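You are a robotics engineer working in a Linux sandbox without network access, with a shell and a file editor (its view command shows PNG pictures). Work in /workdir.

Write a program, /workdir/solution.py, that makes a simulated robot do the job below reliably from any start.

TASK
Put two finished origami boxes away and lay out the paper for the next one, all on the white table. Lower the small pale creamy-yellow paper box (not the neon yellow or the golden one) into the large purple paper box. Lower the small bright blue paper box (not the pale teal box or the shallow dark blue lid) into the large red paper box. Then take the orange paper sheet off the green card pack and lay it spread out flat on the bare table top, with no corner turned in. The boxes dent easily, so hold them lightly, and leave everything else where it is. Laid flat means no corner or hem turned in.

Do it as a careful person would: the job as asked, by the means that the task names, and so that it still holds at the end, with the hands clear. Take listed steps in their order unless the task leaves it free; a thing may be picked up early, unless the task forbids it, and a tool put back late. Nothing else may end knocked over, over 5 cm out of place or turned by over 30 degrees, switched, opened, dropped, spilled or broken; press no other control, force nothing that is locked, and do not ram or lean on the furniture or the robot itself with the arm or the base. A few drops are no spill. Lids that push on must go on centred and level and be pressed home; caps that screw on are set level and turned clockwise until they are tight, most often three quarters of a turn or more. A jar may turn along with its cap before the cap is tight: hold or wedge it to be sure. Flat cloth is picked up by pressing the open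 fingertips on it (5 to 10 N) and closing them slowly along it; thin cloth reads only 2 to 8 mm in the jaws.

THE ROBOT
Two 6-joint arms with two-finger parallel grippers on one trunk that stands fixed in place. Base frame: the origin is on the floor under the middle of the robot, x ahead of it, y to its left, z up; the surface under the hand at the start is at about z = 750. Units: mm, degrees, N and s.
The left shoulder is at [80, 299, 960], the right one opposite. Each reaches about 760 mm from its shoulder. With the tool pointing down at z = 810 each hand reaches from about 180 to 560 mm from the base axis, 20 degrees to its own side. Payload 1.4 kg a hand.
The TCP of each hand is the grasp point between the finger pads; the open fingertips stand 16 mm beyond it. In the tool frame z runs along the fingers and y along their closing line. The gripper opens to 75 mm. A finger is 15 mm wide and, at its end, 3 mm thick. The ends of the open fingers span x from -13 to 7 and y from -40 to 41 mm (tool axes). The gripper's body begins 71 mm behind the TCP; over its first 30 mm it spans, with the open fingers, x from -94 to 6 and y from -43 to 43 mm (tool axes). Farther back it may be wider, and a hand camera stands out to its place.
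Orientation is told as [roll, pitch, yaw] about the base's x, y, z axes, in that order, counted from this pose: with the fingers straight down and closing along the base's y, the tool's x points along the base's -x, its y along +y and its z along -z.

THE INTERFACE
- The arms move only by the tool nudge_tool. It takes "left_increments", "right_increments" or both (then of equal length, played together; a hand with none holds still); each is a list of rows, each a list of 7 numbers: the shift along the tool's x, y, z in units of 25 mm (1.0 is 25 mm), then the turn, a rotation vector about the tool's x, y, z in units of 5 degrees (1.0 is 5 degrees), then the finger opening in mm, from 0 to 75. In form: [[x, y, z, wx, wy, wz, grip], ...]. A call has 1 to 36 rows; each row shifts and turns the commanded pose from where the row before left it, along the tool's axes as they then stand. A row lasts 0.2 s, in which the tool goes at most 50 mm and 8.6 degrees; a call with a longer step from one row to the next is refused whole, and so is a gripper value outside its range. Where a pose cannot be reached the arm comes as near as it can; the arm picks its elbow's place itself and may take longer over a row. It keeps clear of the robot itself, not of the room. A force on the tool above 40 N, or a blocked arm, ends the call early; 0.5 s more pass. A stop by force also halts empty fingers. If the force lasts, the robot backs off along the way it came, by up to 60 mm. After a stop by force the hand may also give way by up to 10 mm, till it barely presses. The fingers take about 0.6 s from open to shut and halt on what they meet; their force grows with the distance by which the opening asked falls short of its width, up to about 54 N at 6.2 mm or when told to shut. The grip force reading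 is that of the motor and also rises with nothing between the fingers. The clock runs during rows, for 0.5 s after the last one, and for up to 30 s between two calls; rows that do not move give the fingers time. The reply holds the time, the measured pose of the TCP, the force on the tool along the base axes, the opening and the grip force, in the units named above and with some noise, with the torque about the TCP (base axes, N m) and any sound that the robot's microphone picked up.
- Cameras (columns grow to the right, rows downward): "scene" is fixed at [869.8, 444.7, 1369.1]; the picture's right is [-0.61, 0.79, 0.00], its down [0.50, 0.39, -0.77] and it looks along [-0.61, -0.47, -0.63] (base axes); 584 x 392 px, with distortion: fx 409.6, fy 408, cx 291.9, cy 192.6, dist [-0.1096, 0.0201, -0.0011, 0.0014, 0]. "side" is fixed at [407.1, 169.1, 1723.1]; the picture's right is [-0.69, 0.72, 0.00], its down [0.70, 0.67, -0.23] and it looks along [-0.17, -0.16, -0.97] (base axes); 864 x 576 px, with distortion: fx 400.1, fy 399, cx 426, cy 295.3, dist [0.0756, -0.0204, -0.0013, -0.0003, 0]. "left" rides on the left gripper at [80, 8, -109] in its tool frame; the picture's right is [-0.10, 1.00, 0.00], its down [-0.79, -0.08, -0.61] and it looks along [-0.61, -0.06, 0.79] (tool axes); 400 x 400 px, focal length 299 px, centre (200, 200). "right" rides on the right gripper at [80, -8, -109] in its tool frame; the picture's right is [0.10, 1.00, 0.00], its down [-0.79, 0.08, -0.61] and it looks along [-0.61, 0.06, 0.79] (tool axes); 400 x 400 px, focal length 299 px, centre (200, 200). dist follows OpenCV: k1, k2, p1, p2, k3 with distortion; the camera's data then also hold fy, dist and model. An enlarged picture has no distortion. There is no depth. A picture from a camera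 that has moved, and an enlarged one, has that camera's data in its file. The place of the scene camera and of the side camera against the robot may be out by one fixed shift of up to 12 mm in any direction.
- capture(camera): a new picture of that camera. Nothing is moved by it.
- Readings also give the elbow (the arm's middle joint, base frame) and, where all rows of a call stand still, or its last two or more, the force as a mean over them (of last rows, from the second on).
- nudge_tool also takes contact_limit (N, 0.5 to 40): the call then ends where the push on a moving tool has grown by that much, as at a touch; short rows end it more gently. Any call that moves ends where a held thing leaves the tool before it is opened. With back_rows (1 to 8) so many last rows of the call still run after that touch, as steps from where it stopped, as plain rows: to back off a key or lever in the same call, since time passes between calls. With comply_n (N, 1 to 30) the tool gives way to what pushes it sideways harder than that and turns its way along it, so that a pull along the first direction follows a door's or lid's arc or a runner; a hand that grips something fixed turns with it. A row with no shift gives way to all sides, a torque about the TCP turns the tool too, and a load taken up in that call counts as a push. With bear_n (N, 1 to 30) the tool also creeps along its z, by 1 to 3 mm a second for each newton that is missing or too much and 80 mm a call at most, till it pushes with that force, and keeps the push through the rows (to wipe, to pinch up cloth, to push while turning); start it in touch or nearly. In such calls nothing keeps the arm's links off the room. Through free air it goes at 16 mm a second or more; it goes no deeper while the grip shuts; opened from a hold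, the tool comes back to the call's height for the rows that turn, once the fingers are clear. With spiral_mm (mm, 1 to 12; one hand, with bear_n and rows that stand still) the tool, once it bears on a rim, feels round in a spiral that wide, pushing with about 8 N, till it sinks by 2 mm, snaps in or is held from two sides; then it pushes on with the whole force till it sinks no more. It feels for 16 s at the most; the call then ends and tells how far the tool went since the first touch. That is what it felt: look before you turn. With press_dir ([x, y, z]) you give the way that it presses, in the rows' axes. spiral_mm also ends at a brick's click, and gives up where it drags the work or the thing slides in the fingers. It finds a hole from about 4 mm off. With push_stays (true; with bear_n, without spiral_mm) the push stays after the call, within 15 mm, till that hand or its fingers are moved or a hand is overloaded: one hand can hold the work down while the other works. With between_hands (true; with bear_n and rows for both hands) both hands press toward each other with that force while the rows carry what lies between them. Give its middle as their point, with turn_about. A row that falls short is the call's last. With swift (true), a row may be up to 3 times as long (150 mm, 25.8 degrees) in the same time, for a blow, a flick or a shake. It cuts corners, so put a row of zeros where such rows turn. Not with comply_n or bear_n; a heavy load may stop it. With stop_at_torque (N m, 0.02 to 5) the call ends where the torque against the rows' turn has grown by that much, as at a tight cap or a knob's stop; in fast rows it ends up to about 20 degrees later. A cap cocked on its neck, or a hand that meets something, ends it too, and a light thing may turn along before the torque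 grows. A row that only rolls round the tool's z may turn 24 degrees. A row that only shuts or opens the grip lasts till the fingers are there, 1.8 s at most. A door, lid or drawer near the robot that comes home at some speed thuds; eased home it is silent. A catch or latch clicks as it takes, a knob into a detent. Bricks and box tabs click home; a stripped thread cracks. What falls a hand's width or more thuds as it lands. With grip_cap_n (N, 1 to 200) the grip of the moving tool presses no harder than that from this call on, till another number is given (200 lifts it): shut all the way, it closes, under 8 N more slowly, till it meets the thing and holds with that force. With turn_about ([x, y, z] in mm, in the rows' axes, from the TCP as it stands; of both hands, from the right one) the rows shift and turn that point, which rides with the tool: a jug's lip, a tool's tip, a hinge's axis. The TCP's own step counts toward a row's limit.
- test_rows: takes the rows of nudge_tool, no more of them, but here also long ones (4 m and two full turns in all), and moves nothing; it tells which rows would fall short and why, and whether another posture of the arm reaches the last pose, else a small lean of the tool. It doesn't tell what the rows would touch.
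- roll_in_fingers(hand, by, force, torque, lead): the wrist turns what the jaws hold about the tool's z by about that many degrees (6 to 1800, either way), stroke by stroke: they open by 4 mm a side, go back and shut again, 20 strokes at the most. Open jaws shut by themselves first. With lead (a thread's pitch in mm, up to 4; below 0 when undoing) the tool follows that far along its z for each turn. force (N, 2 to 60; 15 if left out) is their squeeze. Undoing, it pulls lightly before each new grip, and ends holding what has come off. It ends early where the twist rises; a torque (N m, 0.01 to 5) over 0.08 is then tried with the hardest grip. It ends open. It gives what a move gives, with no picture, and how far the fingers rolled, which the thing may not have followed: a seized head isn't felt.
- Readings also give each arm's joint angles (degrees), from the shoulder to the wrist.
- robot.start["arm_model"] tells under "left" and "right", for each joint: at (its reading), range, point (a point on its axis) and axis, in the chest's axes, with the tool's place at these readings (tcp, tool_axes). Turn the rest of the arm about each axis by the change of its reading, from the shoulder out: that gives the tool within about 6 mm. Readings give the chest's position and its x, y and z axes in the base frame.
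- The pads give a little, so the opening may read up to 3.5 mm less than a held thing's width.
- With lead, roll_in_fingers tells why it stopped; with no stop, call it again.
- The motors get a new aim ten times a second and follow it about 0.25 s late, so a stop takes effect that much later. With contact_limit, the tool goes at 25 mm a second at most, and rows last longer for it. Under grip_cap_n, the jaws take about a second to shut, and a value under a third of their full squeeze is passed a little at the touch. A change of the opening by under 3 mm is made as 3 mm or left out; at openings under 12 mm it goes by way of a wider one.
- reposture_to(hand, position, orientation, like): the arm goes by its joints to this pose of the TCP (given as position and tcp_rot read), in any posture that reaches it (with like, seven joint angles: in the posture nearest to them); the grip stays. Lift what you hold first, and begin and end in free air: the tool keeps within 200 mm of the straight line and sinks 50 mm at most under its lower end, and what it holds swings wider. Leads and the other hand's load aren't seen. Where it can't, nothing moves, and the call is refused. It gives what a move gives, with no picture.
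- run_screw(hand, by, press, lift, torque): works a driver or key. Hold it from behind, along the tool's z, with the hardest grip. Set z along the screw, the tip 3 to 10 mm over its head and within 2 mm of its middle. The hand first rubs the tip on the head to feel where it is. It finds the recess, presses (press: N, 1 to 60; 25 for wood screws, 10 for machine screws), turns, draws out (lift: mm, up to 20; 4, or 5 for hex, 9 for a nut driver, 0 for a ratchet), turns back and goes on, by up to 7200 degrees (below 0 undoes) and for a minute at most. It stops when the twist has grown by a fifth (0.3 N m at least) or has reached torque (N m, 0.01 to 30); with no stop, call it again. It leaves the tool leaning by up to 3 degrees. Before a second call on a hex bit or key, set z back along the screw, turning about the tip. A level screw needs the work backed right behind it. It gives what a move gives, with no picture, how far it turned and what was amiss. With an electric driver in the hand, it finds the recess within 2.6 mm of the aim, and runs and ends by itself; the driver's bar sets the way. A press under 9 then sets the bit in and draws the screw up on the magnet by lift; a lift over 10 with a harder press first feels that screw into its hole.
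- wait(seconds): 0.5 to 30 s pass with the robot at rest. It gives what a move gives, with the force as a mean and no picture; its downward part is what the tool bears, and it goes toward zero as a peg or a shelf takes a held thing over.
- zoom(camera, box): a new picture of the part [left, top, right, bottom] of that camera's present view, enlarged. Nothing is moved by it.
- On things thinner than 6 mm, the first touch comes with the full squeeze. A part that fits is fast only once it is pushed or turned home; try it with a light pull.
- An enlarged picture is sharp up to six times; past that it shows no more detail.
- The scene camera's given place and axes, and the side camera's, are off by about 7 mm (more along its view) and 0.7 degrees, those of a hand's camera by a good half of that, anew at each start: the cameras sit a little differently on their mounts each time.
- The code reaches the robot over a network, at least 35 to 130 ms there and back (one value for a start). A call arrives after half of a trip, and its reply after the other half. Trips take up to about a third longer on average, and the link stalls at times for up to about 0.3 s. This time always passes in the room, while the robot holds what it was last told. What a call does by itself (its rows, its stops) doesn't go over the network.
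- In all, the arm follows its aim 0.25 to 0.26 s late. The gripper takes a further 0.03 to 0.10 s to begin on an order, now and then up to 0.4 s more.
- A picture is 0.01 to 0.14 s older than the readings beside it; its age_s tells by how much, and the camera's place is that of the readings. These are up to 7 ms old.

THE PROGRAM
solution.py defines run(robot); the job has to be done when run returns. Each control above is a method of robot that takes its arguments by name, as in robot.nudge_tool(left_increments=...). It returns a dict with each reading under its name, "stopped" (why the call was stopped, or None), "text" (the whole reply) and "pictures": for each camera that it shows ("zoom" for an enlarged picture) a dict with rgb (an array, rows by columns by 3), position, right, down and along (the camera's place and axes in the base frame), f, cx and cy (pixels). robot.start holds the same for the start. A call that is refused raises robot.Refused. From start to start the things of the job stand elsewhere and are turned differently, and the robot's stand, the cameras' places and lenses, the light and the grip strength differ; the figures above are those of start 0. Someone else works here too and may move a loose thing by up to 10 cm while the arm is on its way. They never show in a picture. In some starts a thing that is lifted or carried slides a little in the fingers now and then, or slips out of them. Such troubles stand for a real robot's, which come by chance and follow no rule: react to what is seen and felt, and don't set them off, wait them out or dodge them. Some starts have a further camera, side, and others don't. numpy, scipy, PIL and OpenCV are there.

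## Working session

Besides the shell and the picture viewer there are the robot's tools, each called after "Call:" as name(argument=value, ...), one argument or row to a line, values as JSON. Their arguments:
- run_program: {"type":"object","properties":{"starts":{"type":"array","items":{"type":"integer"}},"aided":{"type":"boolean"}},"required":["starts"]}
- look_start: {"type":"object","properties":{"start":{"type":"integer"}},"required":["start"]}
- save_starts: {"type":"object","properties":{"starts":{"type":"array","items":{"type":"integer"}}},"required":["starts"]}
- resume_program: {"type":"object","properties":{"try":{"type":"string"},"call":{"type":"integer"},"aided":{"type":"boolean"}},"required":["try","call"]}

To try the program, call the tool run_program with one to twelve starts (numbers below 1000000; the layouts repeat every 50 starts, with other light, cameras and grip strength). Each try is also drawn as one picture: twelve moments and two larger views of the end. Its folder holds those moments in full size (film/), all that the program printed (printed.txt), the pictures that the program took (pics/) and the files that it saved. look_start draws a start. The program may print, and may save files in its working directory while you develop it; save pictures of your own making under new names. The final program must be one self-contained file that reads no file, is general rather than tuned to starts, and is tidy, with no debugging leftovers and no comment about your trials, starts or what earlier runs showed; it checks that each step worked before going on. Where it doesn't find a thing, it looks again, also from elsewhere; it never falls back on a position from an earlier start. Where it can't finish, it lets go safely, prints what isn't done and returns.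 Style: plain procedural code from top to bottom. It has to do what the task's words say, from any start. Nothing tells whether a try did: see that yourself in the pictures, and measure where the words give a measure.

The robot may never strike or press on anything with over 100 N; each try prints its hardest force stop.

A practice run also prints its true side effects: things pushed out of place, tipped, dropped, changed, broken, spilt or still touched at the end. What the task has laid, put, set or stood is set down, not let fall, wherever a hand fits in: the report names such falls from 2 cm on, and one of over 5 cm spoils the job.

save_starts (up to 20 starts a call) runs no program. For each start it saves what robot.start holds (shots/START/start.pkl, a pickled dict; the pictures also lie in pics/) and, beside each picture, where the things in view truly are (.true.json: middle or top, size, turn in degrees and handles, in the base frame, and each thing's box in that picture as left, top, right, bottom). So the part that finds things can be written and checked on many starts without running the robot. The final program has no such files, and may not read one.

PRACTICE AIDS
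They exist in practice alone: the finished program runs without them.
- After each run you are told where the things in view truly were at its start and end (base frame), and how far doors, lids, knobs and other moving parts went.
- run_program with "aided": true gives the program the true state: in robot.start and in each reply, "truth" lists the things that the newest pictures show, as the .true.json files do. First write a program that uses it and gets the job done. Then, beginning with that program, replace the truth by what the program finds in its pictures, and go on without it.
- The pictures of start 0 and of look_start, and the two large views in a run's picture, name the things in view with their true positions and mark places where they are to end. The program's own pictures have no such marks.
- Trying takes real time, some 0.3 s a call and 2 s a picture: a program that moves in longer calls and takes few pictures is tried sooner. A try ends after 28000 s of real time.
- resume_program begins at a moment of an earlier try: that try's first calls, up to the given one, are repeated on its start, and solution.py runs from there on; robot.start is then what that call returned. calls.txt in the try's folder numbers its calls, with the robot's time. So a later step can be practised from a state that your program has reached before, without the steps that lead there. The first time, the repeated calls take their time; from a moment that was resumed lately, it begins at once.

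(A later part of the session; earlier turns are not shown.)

Call:
run_program(
  starts=[2035,2036,2040,2041,2042,2043,2044,2045,2046,2047,2048,2049],
)

```text
start 2035: the program ran to its end; ended at 273 s after 140 calls; force stops 0; side effects: none; picture: runs/040_start2035/film.png
truly, at the start (base frame, mm): pale yellow paper box middle [624.0, -226.0, 788.0], turned -110.0 degrees; purple large paper box middle [468.0, 110.0, 768.0], turned 101.0 degrees; blue paper box middle [600.0, -200.0, 763.0], turned -109.0 degrees; red large paper box middle [469.0, -64.0, 768.0], turned -136.0 degrees; orange paper sheet middle [233.0, -276.0, 763.0], its own corners [[226.0, -170.0, 763.0], [128.0, -283.0, 763.0], [241.0, -382.0, 763.0], [339.0, -268.0, 763.0]], 100% lying open; white craft table top [382.0, -311.0, 750.0], turned -135.0 degrees; sealed card pack middle [233.0, -276.0, 756.0], turned -135.0 degrees; pale green paper sheet middle [438.0, -367.0, 751.0], its own corners [[443.0, -261.0, 752.0], [332.0, -363.0, 754.0], [434.0, -473.0, 750.0], [544.0, -372.0, 750.0]], 100% lying open; pale teal paper box middle [582.0, -423.0, 788.0], turned -93.0 degrees; green paper box middle [549.0, -453.0, 763.0], turned -166.0 degrees; golden yellow paper box middle [476.0, -521.0, 763.0], turned -180.0 degrees; hot pink paper box middle [606.0, -381.0, 763.0], turned -152.0 degrees; neon yellow paper box middle [642.0, -271.0, 763.0], turned -107.0 degrees; bone folder middle [230.0, -590.0, 753.0], turned -51.0 degrees; coat button middle [665.0, -85.0, 752.0], turned -106.0 degrees
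truly, at the end (base frame, mm): pale yellow paper box middle [464.0, 106.0, 764.0], turned -76.0 degrees; purple large paper box middle [466.0, 103.0, 768.0], turned 105.0 degrees; blue paper box middle [463.0, -68.0, 764.0], turned -47.0 degrees; red large paper box middle [470.0, -67.0, 768.0], turned -135.0 degrees; orange paper sheet middle [297.0, -479.0, 750.0], its own corners [[295.0, -373.0, 750.0], [191.0, -481.0, 750.0], [299.0, -585.0, 750.0], [403.0, -477.0, 750.0]], 100% lying open; white craft table top [382.0, -311.0, 750.0], turned -135.0 degrees; bone folder middle [230.0, -590.0, 753.0], turned -51.0 degrees; sealed card pack middle [233.0, -276.0, 756.0], turned -135.0 degrees; pale green paper sheet middle [438.0, -367.0, 751.0], its own corners [[443.0, -261.0, 752.0], [332.0, -363.0, 754.0], [434.0, -473.0, 750.0], [544.0, -372.0, 750.0]], 100% lying open; golden yellow paper box middle [476.0, -521.0, 763.0], turned -180.0 degrees; rubber stamp middle [318.0, -742.0, 789.0], turned -125.0 degrees; green paper box middle [549.0, -453.0, 763.0], turned -166.0 degrees; pale teal paper box middle [582.0, -423.0, 788.0], turned -93.0 degrees
truly, parts that move: ink pad lid turns from 0 (shut) to 180 (open) degrees: 180 at the start, 180 to 180 on the way, 180 at the end

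start 2036: the program ran to its end; ended at 242 s after 132 calls; force stops 0; side effects: none; picture: runs/040_start2036/film.png
truly, at the start (base frame, mm): pale yellow paper box middle [624.0, -226.0, 788.0], turned -110.0 degrees; purple large paper box middle [463.0, -153.0, 768.0], turned -146.0 degrees; blue paper box middle [600.0, -200.0, 763.0], turned -109.0 degrees; red large paper box middle [346.0, -39.0, 768.0], turned -44.0 degrees; orange paper sheet middle [233.0, -276.0, 763.0], its own corners [[226.0, -170.0, 763.0], [128.0, -283.0, 763.0], [241.0, -382.0, 763.0], [339.0, -268.0, 763.0]], 100% lying open; white craft table top [382.0, -311.0, 750.0], turned -135.0 degrees; sealed card pack middle [233.0, -276.0, 756.0], turned -135.0 degrees; pale green paper sheet middle [438.0, -367.0, 751.0], its own corners [[443.0, -261.0, 752.0], [332.0, -363.0, 754.0], [434.0, -473.0, 750.0], [544.0, -372.0, 750.0]], 100% lying open; bone folder middle [230.0, -590.0, 753.0], turned -51.0 degrees; golden yellow paper box middle [476.0, -521.0, 763.0], turned -180.0 degrees; green paper box middle [549.0, -453.0, 763.0], turned -166.0 degrees; pale teal paper box middle [582.0, -423.0, 788.0], turned -93.0 degrees; hot pink paper box middle [606.0, -381.0, 763.0], turned -152.0 degrees; neon yellow paper box middle [642.0, -271.0, 763.0], turned -107.0 degrees
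truly, at the end (base frame, mm): pale yellow paper box middle [459.0, -154.0, 764.0], turned -54.0 degrees; purple large paper box middle [463.0, -155.0, 768.0], turned -144.0 degrees; blue paper box middle [346.0, -40.0, 764.0], turned -45.0 degrees; red large paper box middle [348.0, -43.0, 768.0], turned -41.0 degrees; orange paper sheet middle [294.0, -478.0, 750.0], its own corners [[289.0, -372.0, 750.0], [188.0, -483.0, 750.0], [299.0, -583.0, 750.0], [400.0, -472.0, 750.0]], 100% lying open; white craft table top [382.0, -311.0, 750.0], turned -135.0 degrees; bone folder middle [230.0, -590.0, 753.0], turned -51.0 degrees; sealed card pack middle [233.0, -276.0, 756.0], turned -135.0 degrees; pale green paper sheet middle [438.0, -367.0, 751.0], its own corners [[443.0, -261.0, 752.0], [332.0, -363.0, 754.0], [434.0, -473.0, 750.0], [544.0, -372.0, 750.0]], 100% lying open; golden yellow paper box middle [476.0, -521.0, 763.0], turned -180.0 degrees; rubber stamp middle [318.0, -742.0, 789.0], turned -125.0 degrees; green paper box middle [549.0, -453.0, 763.0], turned -166.0 degrees; pale teal paper box middle [582.0, -423.0, 788.0], turned -93.0 degrees

start 2040: the program ran to its end; ended at 266 s after 174 calls; force stops 0; side effects: none; picture: runs/040_start2040/film.png
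truly, at the start (base frame, mm): pale yellow paper box middle [652.0, 231.0, 788.0], turned -65.0 degrees; purple large paper box middle [514.0, 277.0, 768.0], turned -79.0 degrees; blue paper box middle [616.0, 233.0, 763.0], turned -64.0 degrees; red large paper box middle [444.0, 171.0, 768.0], turned 167.0 degrees; orange paper sheet middle [410.0, -80.0, 763.0], its own corners [[330.0, -10.0, 763.0], [340.0, -160.0, 763.0], [490.0, -150.0, 763.0], [480.0, 0.0, 763.0]], 100% lying open; white craft table top [540.0, 0.0, 750.0], turned -90.0 degrees; sealed card pack middle [410.0, -80.0, 756.0], turned -90.0 degrees; coat button middle [580.0, 360.0, 752.0], turned -61.0 degrees; coat button middle [555.0, 420.0, 752.0], turned -24.0 degrees; pale green paper sheet middle [620.0, 0.0, 751.0], its own corners [[548.0, 78.0, 752.0], [542.0, -72.0, 754.0], [691.0, -78.0, 750.0], [698.0, 72.0, 750.0]], 100% lying open; coat button middle [540.0, 500.0, 752.0], turned -19.0 degrees; coat button middle [620.0, 410.0, 752.0], turned -77.0 degrees; coat button middle [590.0, 470.0, 752.0], turned -40.0 degrees; coat button middle [660.0, 360.0, 752.0], turned -3.0 degrees
truly, at the end (base frame, mm): pale yellow paper box middle [517.0, 273.0, 764.0], turned -78.0 degrees; purple large paper box middle [514.0, 277.0, 768.0], turned -79.0 degrees; blue paper box middle [448.0, 168.0, 764.0], turned -99.0 degrees; red large paper box middle [446.0, 170.0, 768.0], turned 169.0 degrees; orange paper sheet middle [436.0, -306.0, 750.0], its own corners [[353.0, -240.0, 750.0], [370.0, -389.0, 750.0], [519.0, -372.0, 750.0], [502.0, -223.0, 750.0]], 100% lying open; white craft table top [540.0, 0.0, 750.0], turned -90.0 degrees; coat button middle [540.0, 500.0, 752.0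], turned -19.0 degrees; coat button middle [555.0, 420.0, 752.0], turned -24.0 degrees; coat button middle [580.0, 360.0, 752.0], turned -61.0 degrees
The left hand: stopped in row 3 (left hand): the held thing left the tool; the commanded pose is now the measured one

start 2041: the program ran to its end; ended at 253 s after 147 calls; force stops 0; side effects: none; picture: runs/040_start2041/film.png
truly, at the start (base frame, mm): pale yellow paper box middle [652.0, 231.0, 788.0], turned -65.0 degrees; purple large paper box middle [340.0, 175.0, 768.0], turned -69.0 degrees; blue paper box middle [616.0, 233.0, 763.0], turned -64.0 degrees; red large paper box middle [478.0, 207.0, 768.0], turned 167.0 degrees; orange paper sheet middle [410.0, -80.0, 763.0], its own corners [[330.0, -10.0, 763.0], [340.0, -160.0, 763.0], [490.0, -150.0, 763.0], [480.0, 0.0, 763.0]], 100% lying open; white craft table top [540.0, 0.0, 750.0], turned -90.0 degrees; sealed card pack middle [410.0, -80.0, 756.0], turned -90.0 degrees; coat button middle [580.0, 360.0, 752.0], turned -61.0 degrees; coat button middle [555.0, 420.0, 752.0], turned -24.0 degrees; pale green paper sheet middle [620.0, 0.0, 751.0], its own corners [[548.0, 78.0, 752.0], [542.0, -72.0, 754.0], [691.0, -78.0, 750.0], [698.0, 72.0, 750.0]], 100% lying open; coat button middle [540.0, 500.0, 752.0], turned -19.0 degrees; coat button middle [620.0, 410.0, 752.0], turned -77.0 degrees; coat button middle [590.0, 470.0, 752.0], turned -40.0 degrees; coat button middle [660.0, 360.0, 752.0], turned -3.0 degrees
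truly, at the end (base frame, mm): pale yellow paper box middle [338.0, 175.0, 764.0], turned -157.0 degrees; purple large paper box middle [344.0, 180.0, 768.0], turned -72.0 degrees; blue paper box middle [479.0, 208.0, 764.0], turned -99.0 degrees; red large paper box middle [478.0, 208.0, 768.0], turned 167.0 degrees; orange paper sheet middle [588.0, -189.0, 750.0], its own corners [[515.0, -111.0, 750.0], [511.0, -261.0, 750.0], [661.0, -266.0, 750.0], [665.0, -116.0, 750.0]], 100% lying open; white craft table top [540.0, 0.0, 750.0], turned -90.0 degrees; coat button middle [540.0, 500.0, 752.0], turned -19.0 degrees; coat button middle [555.0, 420.0, 752.0], turned -24.0 degrees
truly, parts that move: ink pad lid turns from 0 (shut) to 180 (open) degrees: 180 at the start, 180 to 180 on the way, 180 at the end

start 2042: the program ran to its end; ended at 315 s after 192 calls; force stops 0; side effects: none; picture: runs/040_start2042/film.png
truly, at the start (base frame, mm): pale yellow paper box middle [589.0, -262.0, 788.0], turned -110.0 degrees; purple large paper box middle [655.0, 140.0, 768.0], turned 25.0 degrees; blue paper box middle [565.0, -235.0, 763.0], turned -109.0 degrees; red large paper box middle [421.0, -30.0, 768.0], turned 81.0 degrees; orange paper sheet middle [198.0, -311.0, 763.0], its own corners [[191.0, -205.0, 763.0], [92.0, -319.0, 763.0], [205.0, -417.0, 763.0], [304.0, -304.0, 763.0]], 100% lying open; white craft table top [346.0, -346.0, 750.0], turned -135.0 degrees; bone folder middle [194.0, -626.0, 753.0], turned -51.0 degrees; sealed card pack middle [198.0, -311.0, 756.0], turned -135.0 degrees; pale green paper sheet middle [403.0, -403.0, 751.0], its own corners [[407.0, -297.0, 752.0], [297.0, -398.0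, 754.0], [398.0, -509.0, 750.0], [509.0, -407.0, 750.0]], 100% lying open; golden yellow paper box middle [440.0, -557.0, 763.0], turned -180.0 degrees; rubber stamp middle [283.0, -778.0, 789.0], turned -125.0 degrees; green paper box middle [514.0, -489.0, 763.0], turned -166.0 degrees; pale teal paper box middle [546.0, -459.0, 788.0], turned -93.0 degrees; ink pad middle [187.0, -851.0, 757.0], turned -135.0 degrees
truly, at the end (base frame, mm): pale yellow paper box middle [650.0, 145.0, 764.0], turned 23.0 degrees; purple large paper box middle [650.0, 145.0, 768.0], turned 22.0 degrees; blue paper box middle [417.0, -33.0, 764.0], turned -99.0 degrees; red large paper box middle [415.0, -31.0, 768.0], turned 81.0 degrees; orange paper sheet middle [472.0, -208.0, 750.0], its own corners [[462.0, -102.0, 750.0], [366.0, -217.0, 750.0], [481.0, -313.0, 750.0], [577.0, -198.0, 750.0]], 100% lying open; white craft table top [346.0, -346.0, 750.0], turned -135.0 degrees; sealed card pack middle [198.0, -311.0, 756.0], turned -135.0 degrees; pale green paper sheet middle [403.0, -403.0, 751.0], its own corners [[407.0, -297.0, 752.0], [297.0, -398.0, 754.0], [398.0, -509.0, 750.0], [509.0, -407.0, 750.0]], 100% lying open; bone folder middle [194.0, -626.0, 753.0], turned -51.0 degrees; golden yellow paper box middle [440.0, -557.0, 763.0], turned -180.0 degrees; green paper box middle [514.0, -489.0, 763.0], turned -166.0 degrees; pale teal paper box middle [546.0, -459.0, 788.0], turned -93.0 degrees; hot pink paper box middle [571.0, -416.0, 763.0], turned -152.0 degrees; rubber stamp middle [283.0, -778.0, 789.0], turned -125.0 degrees

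start 2043: the program ran to its end; ended at 211 s after 133 calls; force stops 0; side effects: none; picture: runs/040_start2043/film.png
truly, at the start (base frame, mm): pale yellow paper box middle [602.0, 231.0, 788.0], turned -65.0 degrees; purple large paper box middle [469.0, 349.0, 768.0], turned 176.0 degrees; blue paper box middle [566.0, 233.0, 763.0], turned -64.0 degrees; red large paper box middle [441.0, 95.0, 768.0], turned 10.0 degrees; orange paper sheet middle [360.0, -80.0, 763.0], its own corners [[280.0, -10.0, 763.0], [290.0, -160.0, 763.0], [440.0, -150.0, 763.0], [430.0, 0.0, 763.0]], 100% lying open; white craft table top [490.0, 0.0, 750.0], turned -90.0 degrees; sealed card pack middle [360.0, -80.0, 756.0], turned -90.0 degrees; coat button middle [530.0, 360.0, 752.0], turned -61.0 degrees; coat button middle [505.0, 420.0, 752.0], turned -24.0 degrees; coat button middle [490.0, 500.0, 752.0], turned -19.0 degrees; coat button middle [570.0, 410.0, 752.0], turned -77.0 degrees; coat button middle [540.0, 470.0, 752.0], turned -40.0 degrees; coat button middle [610.0, 360.0, 752.0], turned -3.0 degrees; pale green paper sheet middle [570.0, 0.0, 751.0], its own corners [[498.0, 78.0, 752.0], [492.0, -72.0, 754.0], [641.0, -78.0, 750.0], [648.0, 72.0, 750.0]], 100% lying open; neon yellow paper box middle [646.0, 212.0, 763.0], turned -62.0 degrees; coat button middle [600.0, 465.0, 752.0], turned -56.0 degrees
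truly, at the end (base frame, mm): pale yellow paper box middle [463.0, 348.0, 764.0], turned -94.0 degrees; purple large paper box middle [468.0, 352.0, 768.0], turned 174.0 degrees; blue paper box middle [438.0, 103.0, 764.0], turned 10.0 degrees; red large paper box middle [441.0, 95.0, 768.0], turned 11.0 degrees; orange paper sheet middle [326.0, -311.0, 750.0], its own corners [[260.0, -227.0, 750.0], [242.0, -376.0, 750.0], [391.0, -394.0, 750.0], [409.0, -245.0, 750.0]], 100% lying open; white craft table top [490.0, 0.0, 750.0], turned -90.0 degrees; coat button middle [490.0, 500.0, 752.0], turned -19.0 degrees; coat button middle [505.0, 420.0, 752.0], turned -24.0 degrees; coat button middle [540.0, 470.0, 752.0], turned -40.0 degrees; coat button middle [530.0, 360.0, 752.0], turned -61.0 degrees; eraser middle [530.0, 560.0, 756.0], turned -70.0 degrees; coat button middle [570.0, 410.0, 752.0], turned -77.0 degrees

start 2044: the program ran to its end; ended at 233 s after 158 calls; force stops 0; side effects: none; picture: runs/040_start2044/film.png
truly, at the start (base frame, mm): pale yellow paper box middle [602.0, 231.0, 788.0], turned -65.0 degrees; purple large paper box middle [309.0, 444.0, 768.0], turned 63.0 degrees; blue paper box middle [566.0, 233.0, 763.0], turned -64.0 degrees; red large paper box middle [337.0, 267.0, 768.0], turned -116.0 degrees; orange paper sheet middle [360.0, -80.0, 763.0], its own corners [[280.0, -10.0, 763.0], [290.0, -160.0, 763.0], [440.0, -150.0, 763.0], [430.0, 0.0, 763.0]], 100% lying open; white craft table top [490.0, 0.0, 750.0], turned -90.0 degrees; sealed card pack middle [360.0, -80.0, 756.0], turned -90.0 degrees; pale green paper sheet middle [570.0, 0.0, 751.0], its own corners [[498.0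, 78.0, 752.0], [492.0, -72.0, 754.0], [641.0, -78.0, 750.0], [648.0, 72.0, 750.0]], 100% lying open; coat button middle [505.0, 420.0, 752.0], turned -24.0 degrees; coat button middle [530.0, 360.0, 752.0], turned -61.0 degrees; coat button middle [490.0, 500.0, 752.0], turned -19.0 degrees; coat button middle [540.0, 470.0, 752.0], turned -40.0 degrees; coat button middle [570.0, 410.0, 752.0], turned -77.0 degrees; coat button middle [610.0, 360.0, 752.0], turned -3.0 degrees; eraser middle [530.0, 560.0, 756.0], turned -70.0 degrees; coat button middle [600.0, 465.0, 752.0], turned -56.0 degrees
truly, at the end (base frame, mm): pale yellow paper box middle [309.0, 446.0, 764.0], turned -28.0 degrees; purple large paper box middle [313.0, 442.0, 768.0], turned 65.0 degrees; blue paper box middle [334.0, 270.0, 764.0], turned 65.0 degrees; red large paper box middle [339.0, 266.0, 768.0], turned -116.0 degrees; orange paper sheet middle [330.0, -314.0, 750.0], its own corners [[248.0, -247.0, 750.0], [262.0, -396.0, 750.0], [412.0, -382.0, 750.0], [398.0, -233.0, 750.0]], 100% lying open; white craft table top [490.0, 0.0, 750.0], turned -90.0 degrees; coat button middle [490.0, 500.0, 752.0], turned -19.0 degrees; coat button middle [505.0, 420.0, 752.0], turned -24.0 degrees; coat button middle [530.0, 360.0, 752.0], turned -61.0 degrees; coat button middle [540.0, 470.0, 752.0], turned -40.0 degrees; eraser middle [530.0, 560.0, 756.0], turned -70.0 degrees; coat button middle [570.0, 410.0, 752.0], turned -77.0 degrees

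start 2045: the program ran to its end; ended at 222 s after 147 calls; force stops 0; side effects: none; picture: runs/040_start2045/film.png
truly, at the start (base frame, mm): pale yellow paper box middle [589.0, -262.0, 788.0], turned -110.0 degrees; purple large paper box middle [528.0, -54.0, 768.0], turned -157.0 degrees; blue paper box middle [565.0, -235.0, 763.0], turned -109.0 degrees; red large paper box middle [419.0, 34.0, 768.0], turned -27.0 degrees; orange paper sheet middle [198.0, -311.0, 763.0], its own corners [[191.0, -205.0, 763.0], [92.0, -319.0, 763.0], [205.0, -417.0, 763.0], [304.0, -304.0, 763.0]], 100% lying open; white craft table top [347.0, -346.0, 750.0], turned -135.0 degrees; sealed card pack middle [198.0, -311.0, 756.0], turned -135.0 degrees; pale green paper sheet middle [403.0, -403.0, 751.0], its own corners [[407.0, -297.0, 752.0], [297.0, -398.0, 754.0], [398.0, -509.0, 750.0], [509.0, -407.0, 750.0]], 100% lying open; pale teal paper box middle [546.0, -458.0, 788.0], turned -93.0 degrees; neon yellow paper box middle [606.0, -306.0, 763.0], turned -107.0 degrees; hot pink paper box middle [571.0, -416.0, 763.0], turned -152.0 degrees; green paper box middle [514.0, -488.0, 763.0], turned -166.0 degrees; golden yellow paper box middle [441.0, -557.0, 763.0], turned -180.0 degrees; coat button middle [629.0, -120.0, 752.0], turned -106.0 degrees; coat button middle [654.0, -60.0, 752.0], turned -69.0 degrees
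truly, at the end (base frame, mm): pale yellow paper box middle [526.0, -53.0, 764.0], turned -64.0 degrees; purple large paper box middle [528.0, -56.0, 768.0], turned -156.0 degrees; blue paper box middle [418.0, 31.0, 764.0], turned -119.0 degrees; red large paper box middle [417.0, 34.0, 768.0], turned -27.0 degrees; orange paper sheet middle [363.0, -162.0, 750.0], its own corners [[354.0, -57.0, 750.0], [257.0, -171.0, 750.0], [372.0, -268.0, 750.0], [469.0, -154.0, 750.0]], 100% lying open; white craft table top [347.0, -346.0, 750.0], turned -135.0 degrees; sealed card pack middle [198.0, -311.0, 756.0], turned -135.0 degrees; pale green paper sheet middle [403.0, -403.0, 751.0], its own corners [[407.0, -297.0, 752.0], [297.0, -398.0, 754.0], [398.0, -509.0, 750.0], [509.0, -407.0, 750.0]], 100% lying open; bone folder middle [195.0, -626.0, 753.0], turned -51.0 degrees; golden yellow paper box middle [441.0, -557.0, 763.0], turned -180.0 degrees; pale teal paper box middle [546.0, -458.0, 788.0], turned -93.0 degrees; green paper box middle [514.0, -488.0, 763.0], turned -166.0 degrees; hot pink paper box middle [571.0, -416.0, 763.0], turned -152.0 degrees; rubber stamp middle [283.0, -778.0, 789.0], turned -125.0 degrees

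start 2046: the program ran to its end; ended at 453 s after 236 calls; force stops 0; side effects: none; picture: runs/040_start2046/film.png
truly, at the start (base frame, mm): pale yellow paper box middle [554.0, -226.0, 788.0], turned -110.0 degrees; purple large paper box middle [566.0, 234.0, 768.0], turned -110.0 degrees; blue paper box middle [530.0, -200.0, 763.0], turned -109.0 degrees; red large paper box middle [356.0, -34.0, 768.0], turned 80.0 degrees; orange paper sheet middle [163.0, -276.0, 763.0], its own corners [[155.0, -170.0, 763.0], [57.0, -283.0, 763.0], [170.0, -382.0, 763.0], [268.0, -268.0, 763.0]], 100% lying open; white craft table top [311.0, -311.0, 750.0], turned -135.0 degrees; pale green paper sheet middle [367.0, -367.0, 751.0], its own corners [[372.0, -261.0, 752.0], [262.0, -363.0, 754.0], [363.0, -473.0, 750.0], [473.0, -372.0, 750.0]], 100% lying open; sealed card pack middle [163.0, -276.0, 756.0], turned -135.0 degrees; pale teal paper box middle [511.0, -423.0, 788.0], turned -93.0 degrees; neon yellow paper box middle [571.0, -271.0, 763.0], turned -107.0 degrees; hot pink paper box middle [536.0, -381.0, 763.0], turned -152.0 degrees; green paper box middle [478.0, -453.0, 763.0], turned -166.0 degrees; golden yellow paper box middle [405.0, -521.0, 763.0], turned -180.0 degrees; coat button middle [594.0, -85.0, 752.0], turned -106.0 degrees; coat button middle [651.0, -141.0, 752.0], turned -48.0 degrees; coat button middle [619.0, -25.0, 752.0], turned -69.0 degrees
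truly, at the end (base frame, mm): pale yellow paper box middle [564.0, 239.0, 764.0], turned -19.0 degrees; purple large paper box middle [566.0, 234.0, 768.0], turned -110.0 degrees; blue paper box middle [357.0, -31.0, 764.0], turned -99.0 degrees; red large paper box middle [355.0, -30.0, 768.0], turned 82.0 degrees; orange paper sheet middle [447.0, -175.0, 750.0], its own corners [[435.0, -70.0, 750.0], [342.0, -188.0, 750.0], [460.0, -280.0, 750.0], [553.0, -163.0, 750.0]], 100% lying open; white craft table top [311.0, -311.0, 750.0], turned -135.0 degrees; pale green paper sheet middle [367.0, -367.0, 751.0], its own corners [[372.0, -261.0, 752.0], [262.0, -363.0, 754.0], [363.0, -473.0, 750.0], [473.0, -372.0, 750.0]], 100% lying open; golden yellow paper box middle [405.0, -521.0, 763.0], turned -180.0 degrees; sealed card pack middle [163.0, -276.0, 756.0], turned -135.0 degrees; bone folder middle [159.0, -590.0, 753.0], turned -51.0 degrees; green paper box middle [478.0, -453.0, 763.0], turned -166.0 degrees; pale teal paper box middle [511.0, -423.0, 788.0], turned -93.0 degrees; hot pink paper box middle [536.0, -381.0, 763.0], turned -152.0 degrees; rubber stamp middle [248.0, -742.0, 789.0], turned -125.0 degrees; white paper lid middle [530.0, -615.0, 759.0], turned -144.0 degrees

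start 2047: the program ran to its end; ended at 351 s after 217 calls; force stops 0; side effects: none; picture: runs/040_start2047/film.png
truly, at the start (base frame, mm): pale yellow paper box middle [602.0, 231.0, 788.0], turned -65.0 degrees; purple large paper box middle [370.0, 491.0, 768.0], turned -146.0 degrees; blue paper box middle [566.0, 233.0, 763.0], turned -64.0 degrees; red large paper box middle [379.0, 299.0, 768.0], turned 175.0 degrees; orange paper sheet middle [360.0, -80.0, 763.0], its own corners [[280.0, -10.0, 763.0], [290.0, -160.0, 763.0], [440.0, -150.0, 763.0], [430.0, 0.0, 763.0]], 100% lying open; white craft table top [490.0, 0.0, 750.0], turned -90.0 degrees; sealed card pack middle [360.0, -80.0, 756.0], turned -90.0 degrees; coat button middle [505.0, 420.0, 752.0], turned -24.0 degrees; coat button middle [530.0, 360.0, 752.0], turned -61.0 degrees; coat button middle [490.0, 500.0, 752.0], turned -19.0 degrees; pale green paper sheet middle [570.0, 0.0, 751.0], its own corners [[498.0, 78.0, 752.0], [492.0, -72.0, 754.0], [641.0, -78.0, 750.0], [648.0, 72.0, 750.0]], 100% lying open; coat button middle [540.0, 470.0, 752.0], turned -40.0 degrees; coat button middle [570.0, 410.0, 752.0], turned -77.0 degrees; eraser middle [530.0, 560.0, 756.0], turned -70.0 degrees; coat button middle [610.0, 360.0, 752.0], turned -3.0 degrees; coat button middle [600.0, 465.0, 752.0], turned -56.0 degrees
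truly, at the end (base frame, mm): pale yellow paper box middle [367.0, 491.0, 764.0], turned -57.0 degrees; purple large paper box middle [368.0, 492.0, 768.0], turned -148.0 degrees; blue paper box middle [378.0, 300.0, 764.0], turned -2.0 degrees; red large paper box middle [378.0, 296.0, 768.0], turned 176.0 degrees; orange paper sheet middle [324.0, -313.0, 750.0], its own corners [[241.0, -247.0, 750.0], [258.0, -396.0, 750.0], [407.0, -379.0, 750.0], [390.0, -230.0, 750.0]], 100% lying open; white craft table top [490.0, 0.0, 750.0], turned -90.0 degrees; coat button middle [490.0, 500.0, 752.0], turned -19.0 degrees; coat button middle [505.0, 420.0, 752.0], turned -24.0 degrees; coat button middle [530.0, 360.0, 752.0], turned -61.0 degrees; coat button middle [540.0, 470.0, 752.0], turned -40.0 degrees; eraser middle [530.0, 560.0, 756.0], turned -70.0 degrees; coat button middle [570.0, 410.0, 752.0], turned -77.0 degrees

start 2048: the program ran to its end; ended at 210 s after 141 calls; force stops 0; side effects: none; picture: runs/040_start2048/film.png
truly, at the start (base frame, mm): pale yellow paper box middle [602.0, 281.0, 788.0], turned -65.0 degrees; purple large paper box middle [375.0, 515.0, 768.0], turned 103.0 degrees; blue paper box middle [566.0, 283.0, 763.0], turned -64.0 degrees; red large paper box middle [461.0, 238.0, 768.0], turned -173.0 degrees; orange paper sheet middle [360.0, -30.0, 763.0], its own corners [[280.0, 40.0, 763.0], [290.0, -110.0, 763.0], [440.0, -100.0, 763.0], [430.0, 50.0, 763.0]], 100% lying open; white craft table top [490.0, 50.0, 750.0], turned -90.0 degrees; sealed card pack middle [360.0, -30.0, 756.0], turned -90.0 degrees; coat button middle [505.0, 470.0, 752.0], turned -24.0 degrees; coat button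 middle [530.0, 410.0, 752.0], turned -61.0 degrees; coat button middle [490.0, 550.0, 752.0], turned -19.0 degrees; coat button middle [540.0, 520.0, 752.0], turned -40.0 degrees; coat button middle [570.0, 460.0, 752.0], turned -77.0 degrees; pale green paper sheet middle [570.0, 50.0, 751.0], its own corners [[498.0, 128.0, 752.0], [492.0, -22.0, 754.0], [641.0, -28.0, 750.0], [648.0, 122.0, 750.0]], 100% lying open; eraser middle [530.0, 610.0, 756.0], turned -70.0 degrees; coat button middle [610.0, 410.0, 752.0], turned -3.0 degrees; coat button middle [600.0, 515.0, 752.0], turned -56.0 degrees
truly, at the end (base frame, mm): pale yellow paper box middle [372.0, 515.0, 764.0], turned -75.0 degrees; purple large paper box middle [374.0, 511.0, 768.0], turned 105.0 degrees; blue paper box middle [460.0, 241.0, 764.0], turned 9.0 degrees; red large paper box middle [461.0, 238.0, 768.0], turned -173.0 degrees; orange paper sheet middle [327.0, -268.0, 750.0], its own corners [[243.0, -203.0, 750.0], [262.0, -352.0, 750.0], [410.0, -333.0, 750.0], [391.0, -184.0, 750.0]], 100% lying open; white craft table top [490.0, 50.0, 750.0], turned -90.0 degrees; coat button middle [505.0, 470.0, 752.0], turned -24.0 degrees; coat button middle [490.0, 550.0, 752.0], turned -19.0 degrees; coat button middle [530.0, 410.0, 752.0], turned -61.0 degrees; coat button middle [540.0, 520.0, 752.0], turned -40.0 degrees; coat button middle [570.0, 460.0, 752.0], turned -77.0 degrees; eraser middle [530.0, 610.0, 756.0], turned -70.0 degrees

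start 2049: the program ran to its end; ended at 222 s after 145 calls; force stops 0; side effects: none; picture: runs/040_start2049/film.png
truly, at the start (base frame, mm): pale yellow paper box middle [652.0, 181.0, 788.0], turned -65.0 degrees; purple large paper box middle [466.0, 173.0, 768.0], turned -39.0 degrees; blue paper box middle [616.0, 183.0, 763.0], turned -64.0 degrees; red large paper box middle [286.0, 75.0, 768.0], turned 3.0 degrees; orange paper sheet middle [410.0, -130.0, 763.0], its own corners [[330.0, -60.0, 763.0], [340.0, -210.0, 763.0], [490.0, -200.0, 763.0], [480.0, -50.0, 763.0]], 100% lying open; white craft table top [540.0, -50.0, 750.0], turned -90.0 degrees; sealed card pack middle [410.0, -130.0, 756.0], turned -90.0 degrees; coat button middle [580.0, 310.0, 752.0], turned -61.0 degrees; coat button middle [555.0, 370.0, 752.0], turned -24.0 degrees; coat button middle [540.0, 450.0, 752.0], turned -19.0 degrees; coat button middle [620.0, 360.0, 752.0], turned -77.0 degrees; coat button middle [590.0, 420.0, 752.0], turned -40.0 degrees; pale green paper sheet middle [620.0, -50.0, 751.0], its own corners [[548.0, 28.0, 752.0], [542.0, -122.0, 754.0], [691.0, -128.0, 750.0], [698.0, 22.0, 750.0]], 100% lying open; coat button middle [660.0, 310.0, 752.0], turned -3.0 degrees; coat button middle [650.0, 415.0, 752.0], turned -56.0 degrees; eraser middle [580.0, 510.0, 756.0], turned -70.0 degrees
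truly, at the end (base frame, mm): pale yellow paper box middle [458.0, 177.0, 764.0], turned -42.0 degrees; purple large paper box middle [456.0, 177.0, 768.0], turned -45.0 degrees; blue paper box middle [286.0, 76.0, 764.0], turned -172.0 degrees; red large paper box middle [290.0, 76.0, 768.0], turned 1.0 degrees; orange paper sheet middle [380.0, -353.0, 750.0], its own corners [[301.0, -282.0, 750.0], [309.0, -432.0, 750.0], [459.0, -424.0, 750.0], [450.0, -274.0, 750.0]], 100% lying open; white craft table top [540.0, -50.0, 750.0], turned -90.0 degrees; coat button middle [540.0, 450.0, 752.0], turned -19.0 degrees; coat button middle [555.0, 370.0, 752.0], turned -24.0 degrees; eraser middle [580.0, 510.0, 756.0], turned -70.0 degrees; coat button middle [590.0, 420.0, 752.0], turned -40.0 degrees
```

```bash
cd /workdir && for d in runs/040_*; do echo "$d: $(cat $d/printed.txt | tr '\n' '|' | cut -c1-200)"; done; python3 - <<'E'
import numpy as np, itertools
def gap(A,B):
    A,B=np.array(A,float),np.array(B,float)
    best=-1e9
    for P in (A,B):
        for i in range(4):
            e=P[(i+1)%4]-P[i]; n=np.array([e[1],-e[0]]); n/=np.linalg.norm(n)
            a,b=A@n,B@n
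            best=max(best,a.min()-b.max(),b.min()-a.max())
    return best
def pack(c,t):
    t=np.radians(t); R=np.array([[np.cos(t),-np.sin(t)],[np.sin(t),np.cos(t)]])
    return [np.array(c)+R@p for p in ((106,75),(106,-75),(-106,-75),(-106,75))]
D={2035:([[295,-373],[191,-481],[299,-585],[403,-477]],(233,-276),-135,[[443,-261],[332,-363],[434,-473],[544,-372]]),
2036:([[289,-372],[188,-483],[299,-583],[400,-472]],(233,-276),-135,[[443,-261],[332,-363],[434,-473],[544,-372]]),
2040:([[353,-240],[370,-389],[519,-372],[502,-223]],(410,-80),-90,[[548,78],[542,-72],[691,-78],[698,72]]),
2041:([[515,-111],[511,-261],[661,-266],[665,-116]],(410,-80),-90,[[548,78],[542,-72],[691,-78],[698,72]]),
2042:([[462,-102],[366,-217],[481,-313],[577,-198]],(198,-311),-135,[[407,-297],[297,-398],[398,-509],[509,-407]]),
2043:([[260,-227],[242,-376],[391,-394],[409,-245]],(360,-80),-90,[[498,78],[492,-72],[641,-78],[648,72]]),
2044:([[248,-247],[262,-396],[412,-382],[398,-233]],(360,-80),-90,[[498,78],[492,-72],[641,-78],[648,72]]),
2045:([[354,-57],[257,-171],[372,-268],[469,-154]],(198,-311),-135,[[407,-297],[297,-398],[398,-509],[509,-407]]),
2046:([[435,-70],[342,-188],[460,-280],[553,-163]],(163,-276),-135,[[372,-261],[262,-363],[363,-473],[473,-372]]),
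2047:([[241,-247],[258,-396],[407,-379],[390,-230]],(360,-80),-90,[[498,78],[492,-72],[641,-78],[648,72]]),
2048:([[243,-203],[262,-352],[410,-333],[391,-184]],(360,-30),-90,[[498,128],[492,-22],[641,-28],[648,122]]),
2049:([[301,-282],[309,-432],[459,-424],[450,-274]],(410,-130),-90,[[548,28],[542,-122],[691,-128],[698,22]])}
for k,(s,c,t,g) in D.items(): print(k,'to pack %.0f  to green sheet %.0f'%(gap(s,pack(c,t)),gap(s,g)))
E
```

```text
runs/040_start2035: 
runs/040_start2036: 
runs/040_start2040: The left hand: stopped in row 3 (left hand): the held thing left the tool; the commanded pose is now the measured one|
runs/040_start2041: 
runs/040_start2042: 
runs/040_start2043: 
runs/040_start2044: 
runs/040_start2045: 
runs/040_start2046: 
runs/040_start2047: 
runs/040_start2048: 
runs/040_start2049: 
2035 to pack 37  to green sheet 25
2036 to pack 32  to green sheet 24
2040 to pack 39  to green sheet 152
2041 to pack 28  to green sheet 39
2042 to pack 79  to green sheet 35
2043 to pack 44  to green sheet 182
2044 to pack 47  to green sheet 165
2045 to pack 35  to green sheet 45
2046 to pack 83  to green sheet 39
2047 to pack 44  to green sheet 162
2048 to pack 48  to green sheet 166
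2049 to pack 38  to green sheet 156
```

View /workdir/runs/040_start2047/film.png

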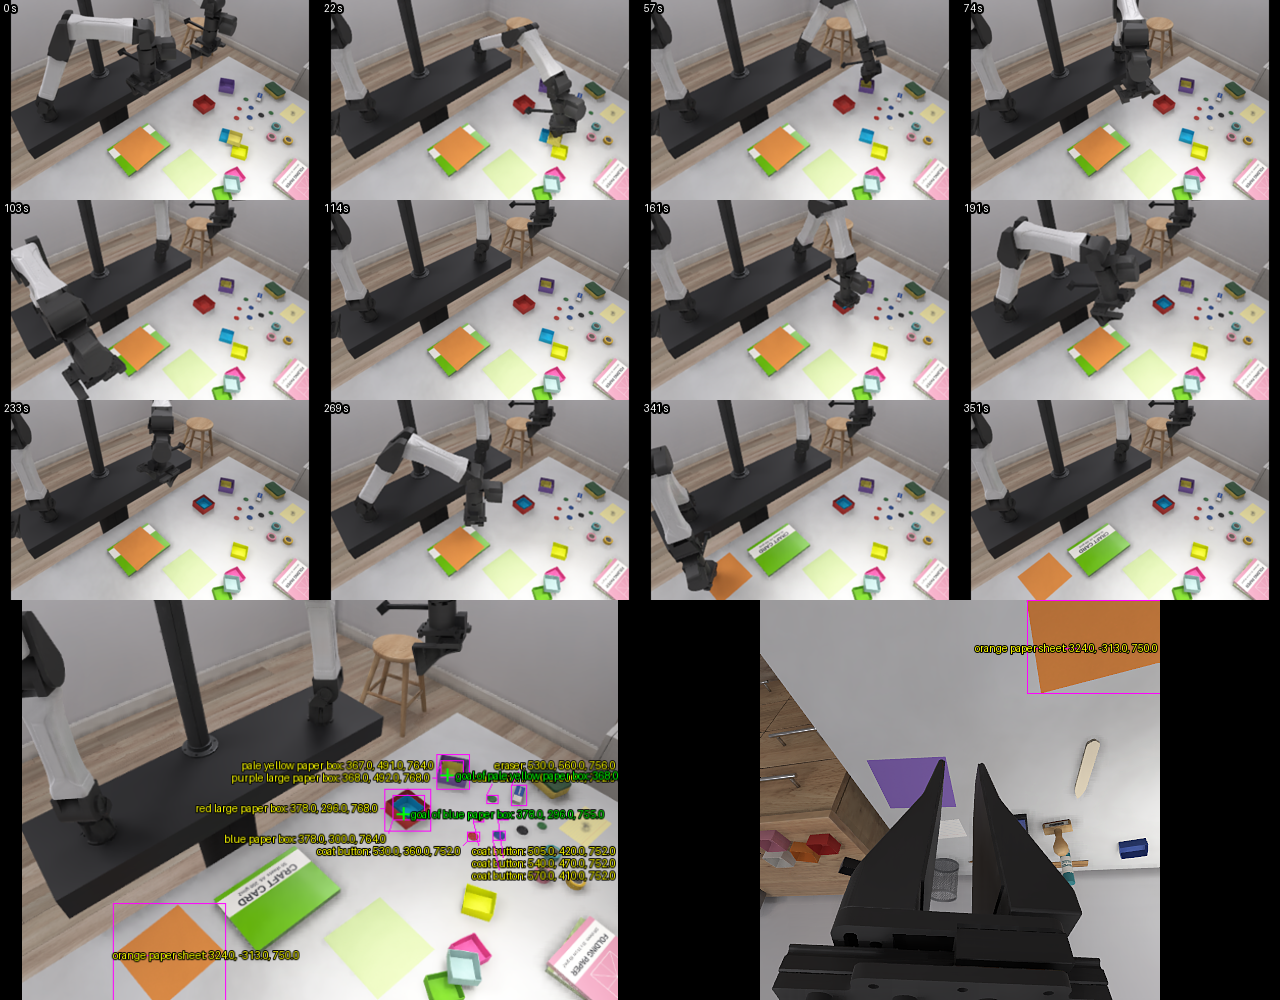

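View /workdir/runs/040_start2046/film.png

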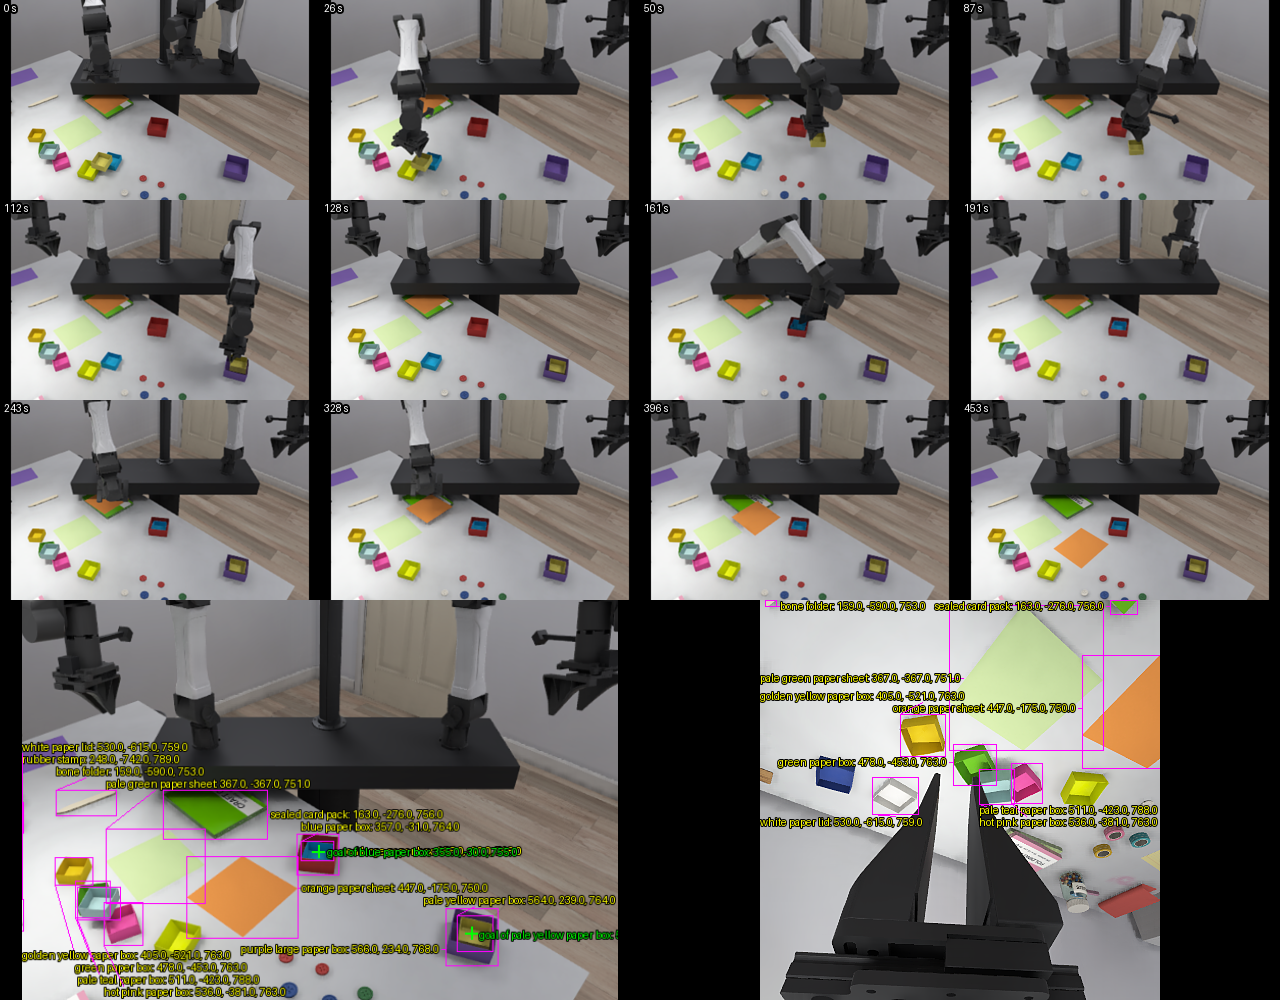

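```bash
cd /workdir && grep -n -i -B6 -A8 "left the tool" runs/040_start2040/calls.txt | cut -c1-200; head -5 runs/040_start2040/calls.txt | cut -c1-200; ls runs/040_start2040/pics | head -60 | tr '\n' ' '
```

```text
1 3.6 s nudge_tool
2 9.4 s nudge_tool
3 9.5 s capture
4 9.7 s capture
5 15.7 s nudge_tool
000_left.json 000_left.png 000_right.json 000_right.png 000_scene.json 000_scene.png 000_side.json 000_side.png 004_scene.json 004_scene.png 005_side.json 005_side.png 009_left.json 009_left.png 011_left.json 011_left.png 015_left.json 015_left.png 021_left.json 021_left.png 027_left.json 027_left.png 029_left.json 029_left.png 033_left.json 033_left.png 039_left.json 039_left.png 042_left.json 042_left.png 055_scene.json 055_scene.png 056_side.json 056_side.png 057_zoom.json 057_zoom.png 058_zoom.json 058_zoom.png 062_left.json 062_left.png 065_scene.json 065_scene.png 066_side.json 066_side.png 070_left.json 070_left.png 072_left.json 072_left.png 076_left.json 076_left.png 078_left.json 078_left.png 116_left.json 116_left.png 119_left.json 119_left.png 123_left.json 123_left.png 128_left.json 128_left.png 
```

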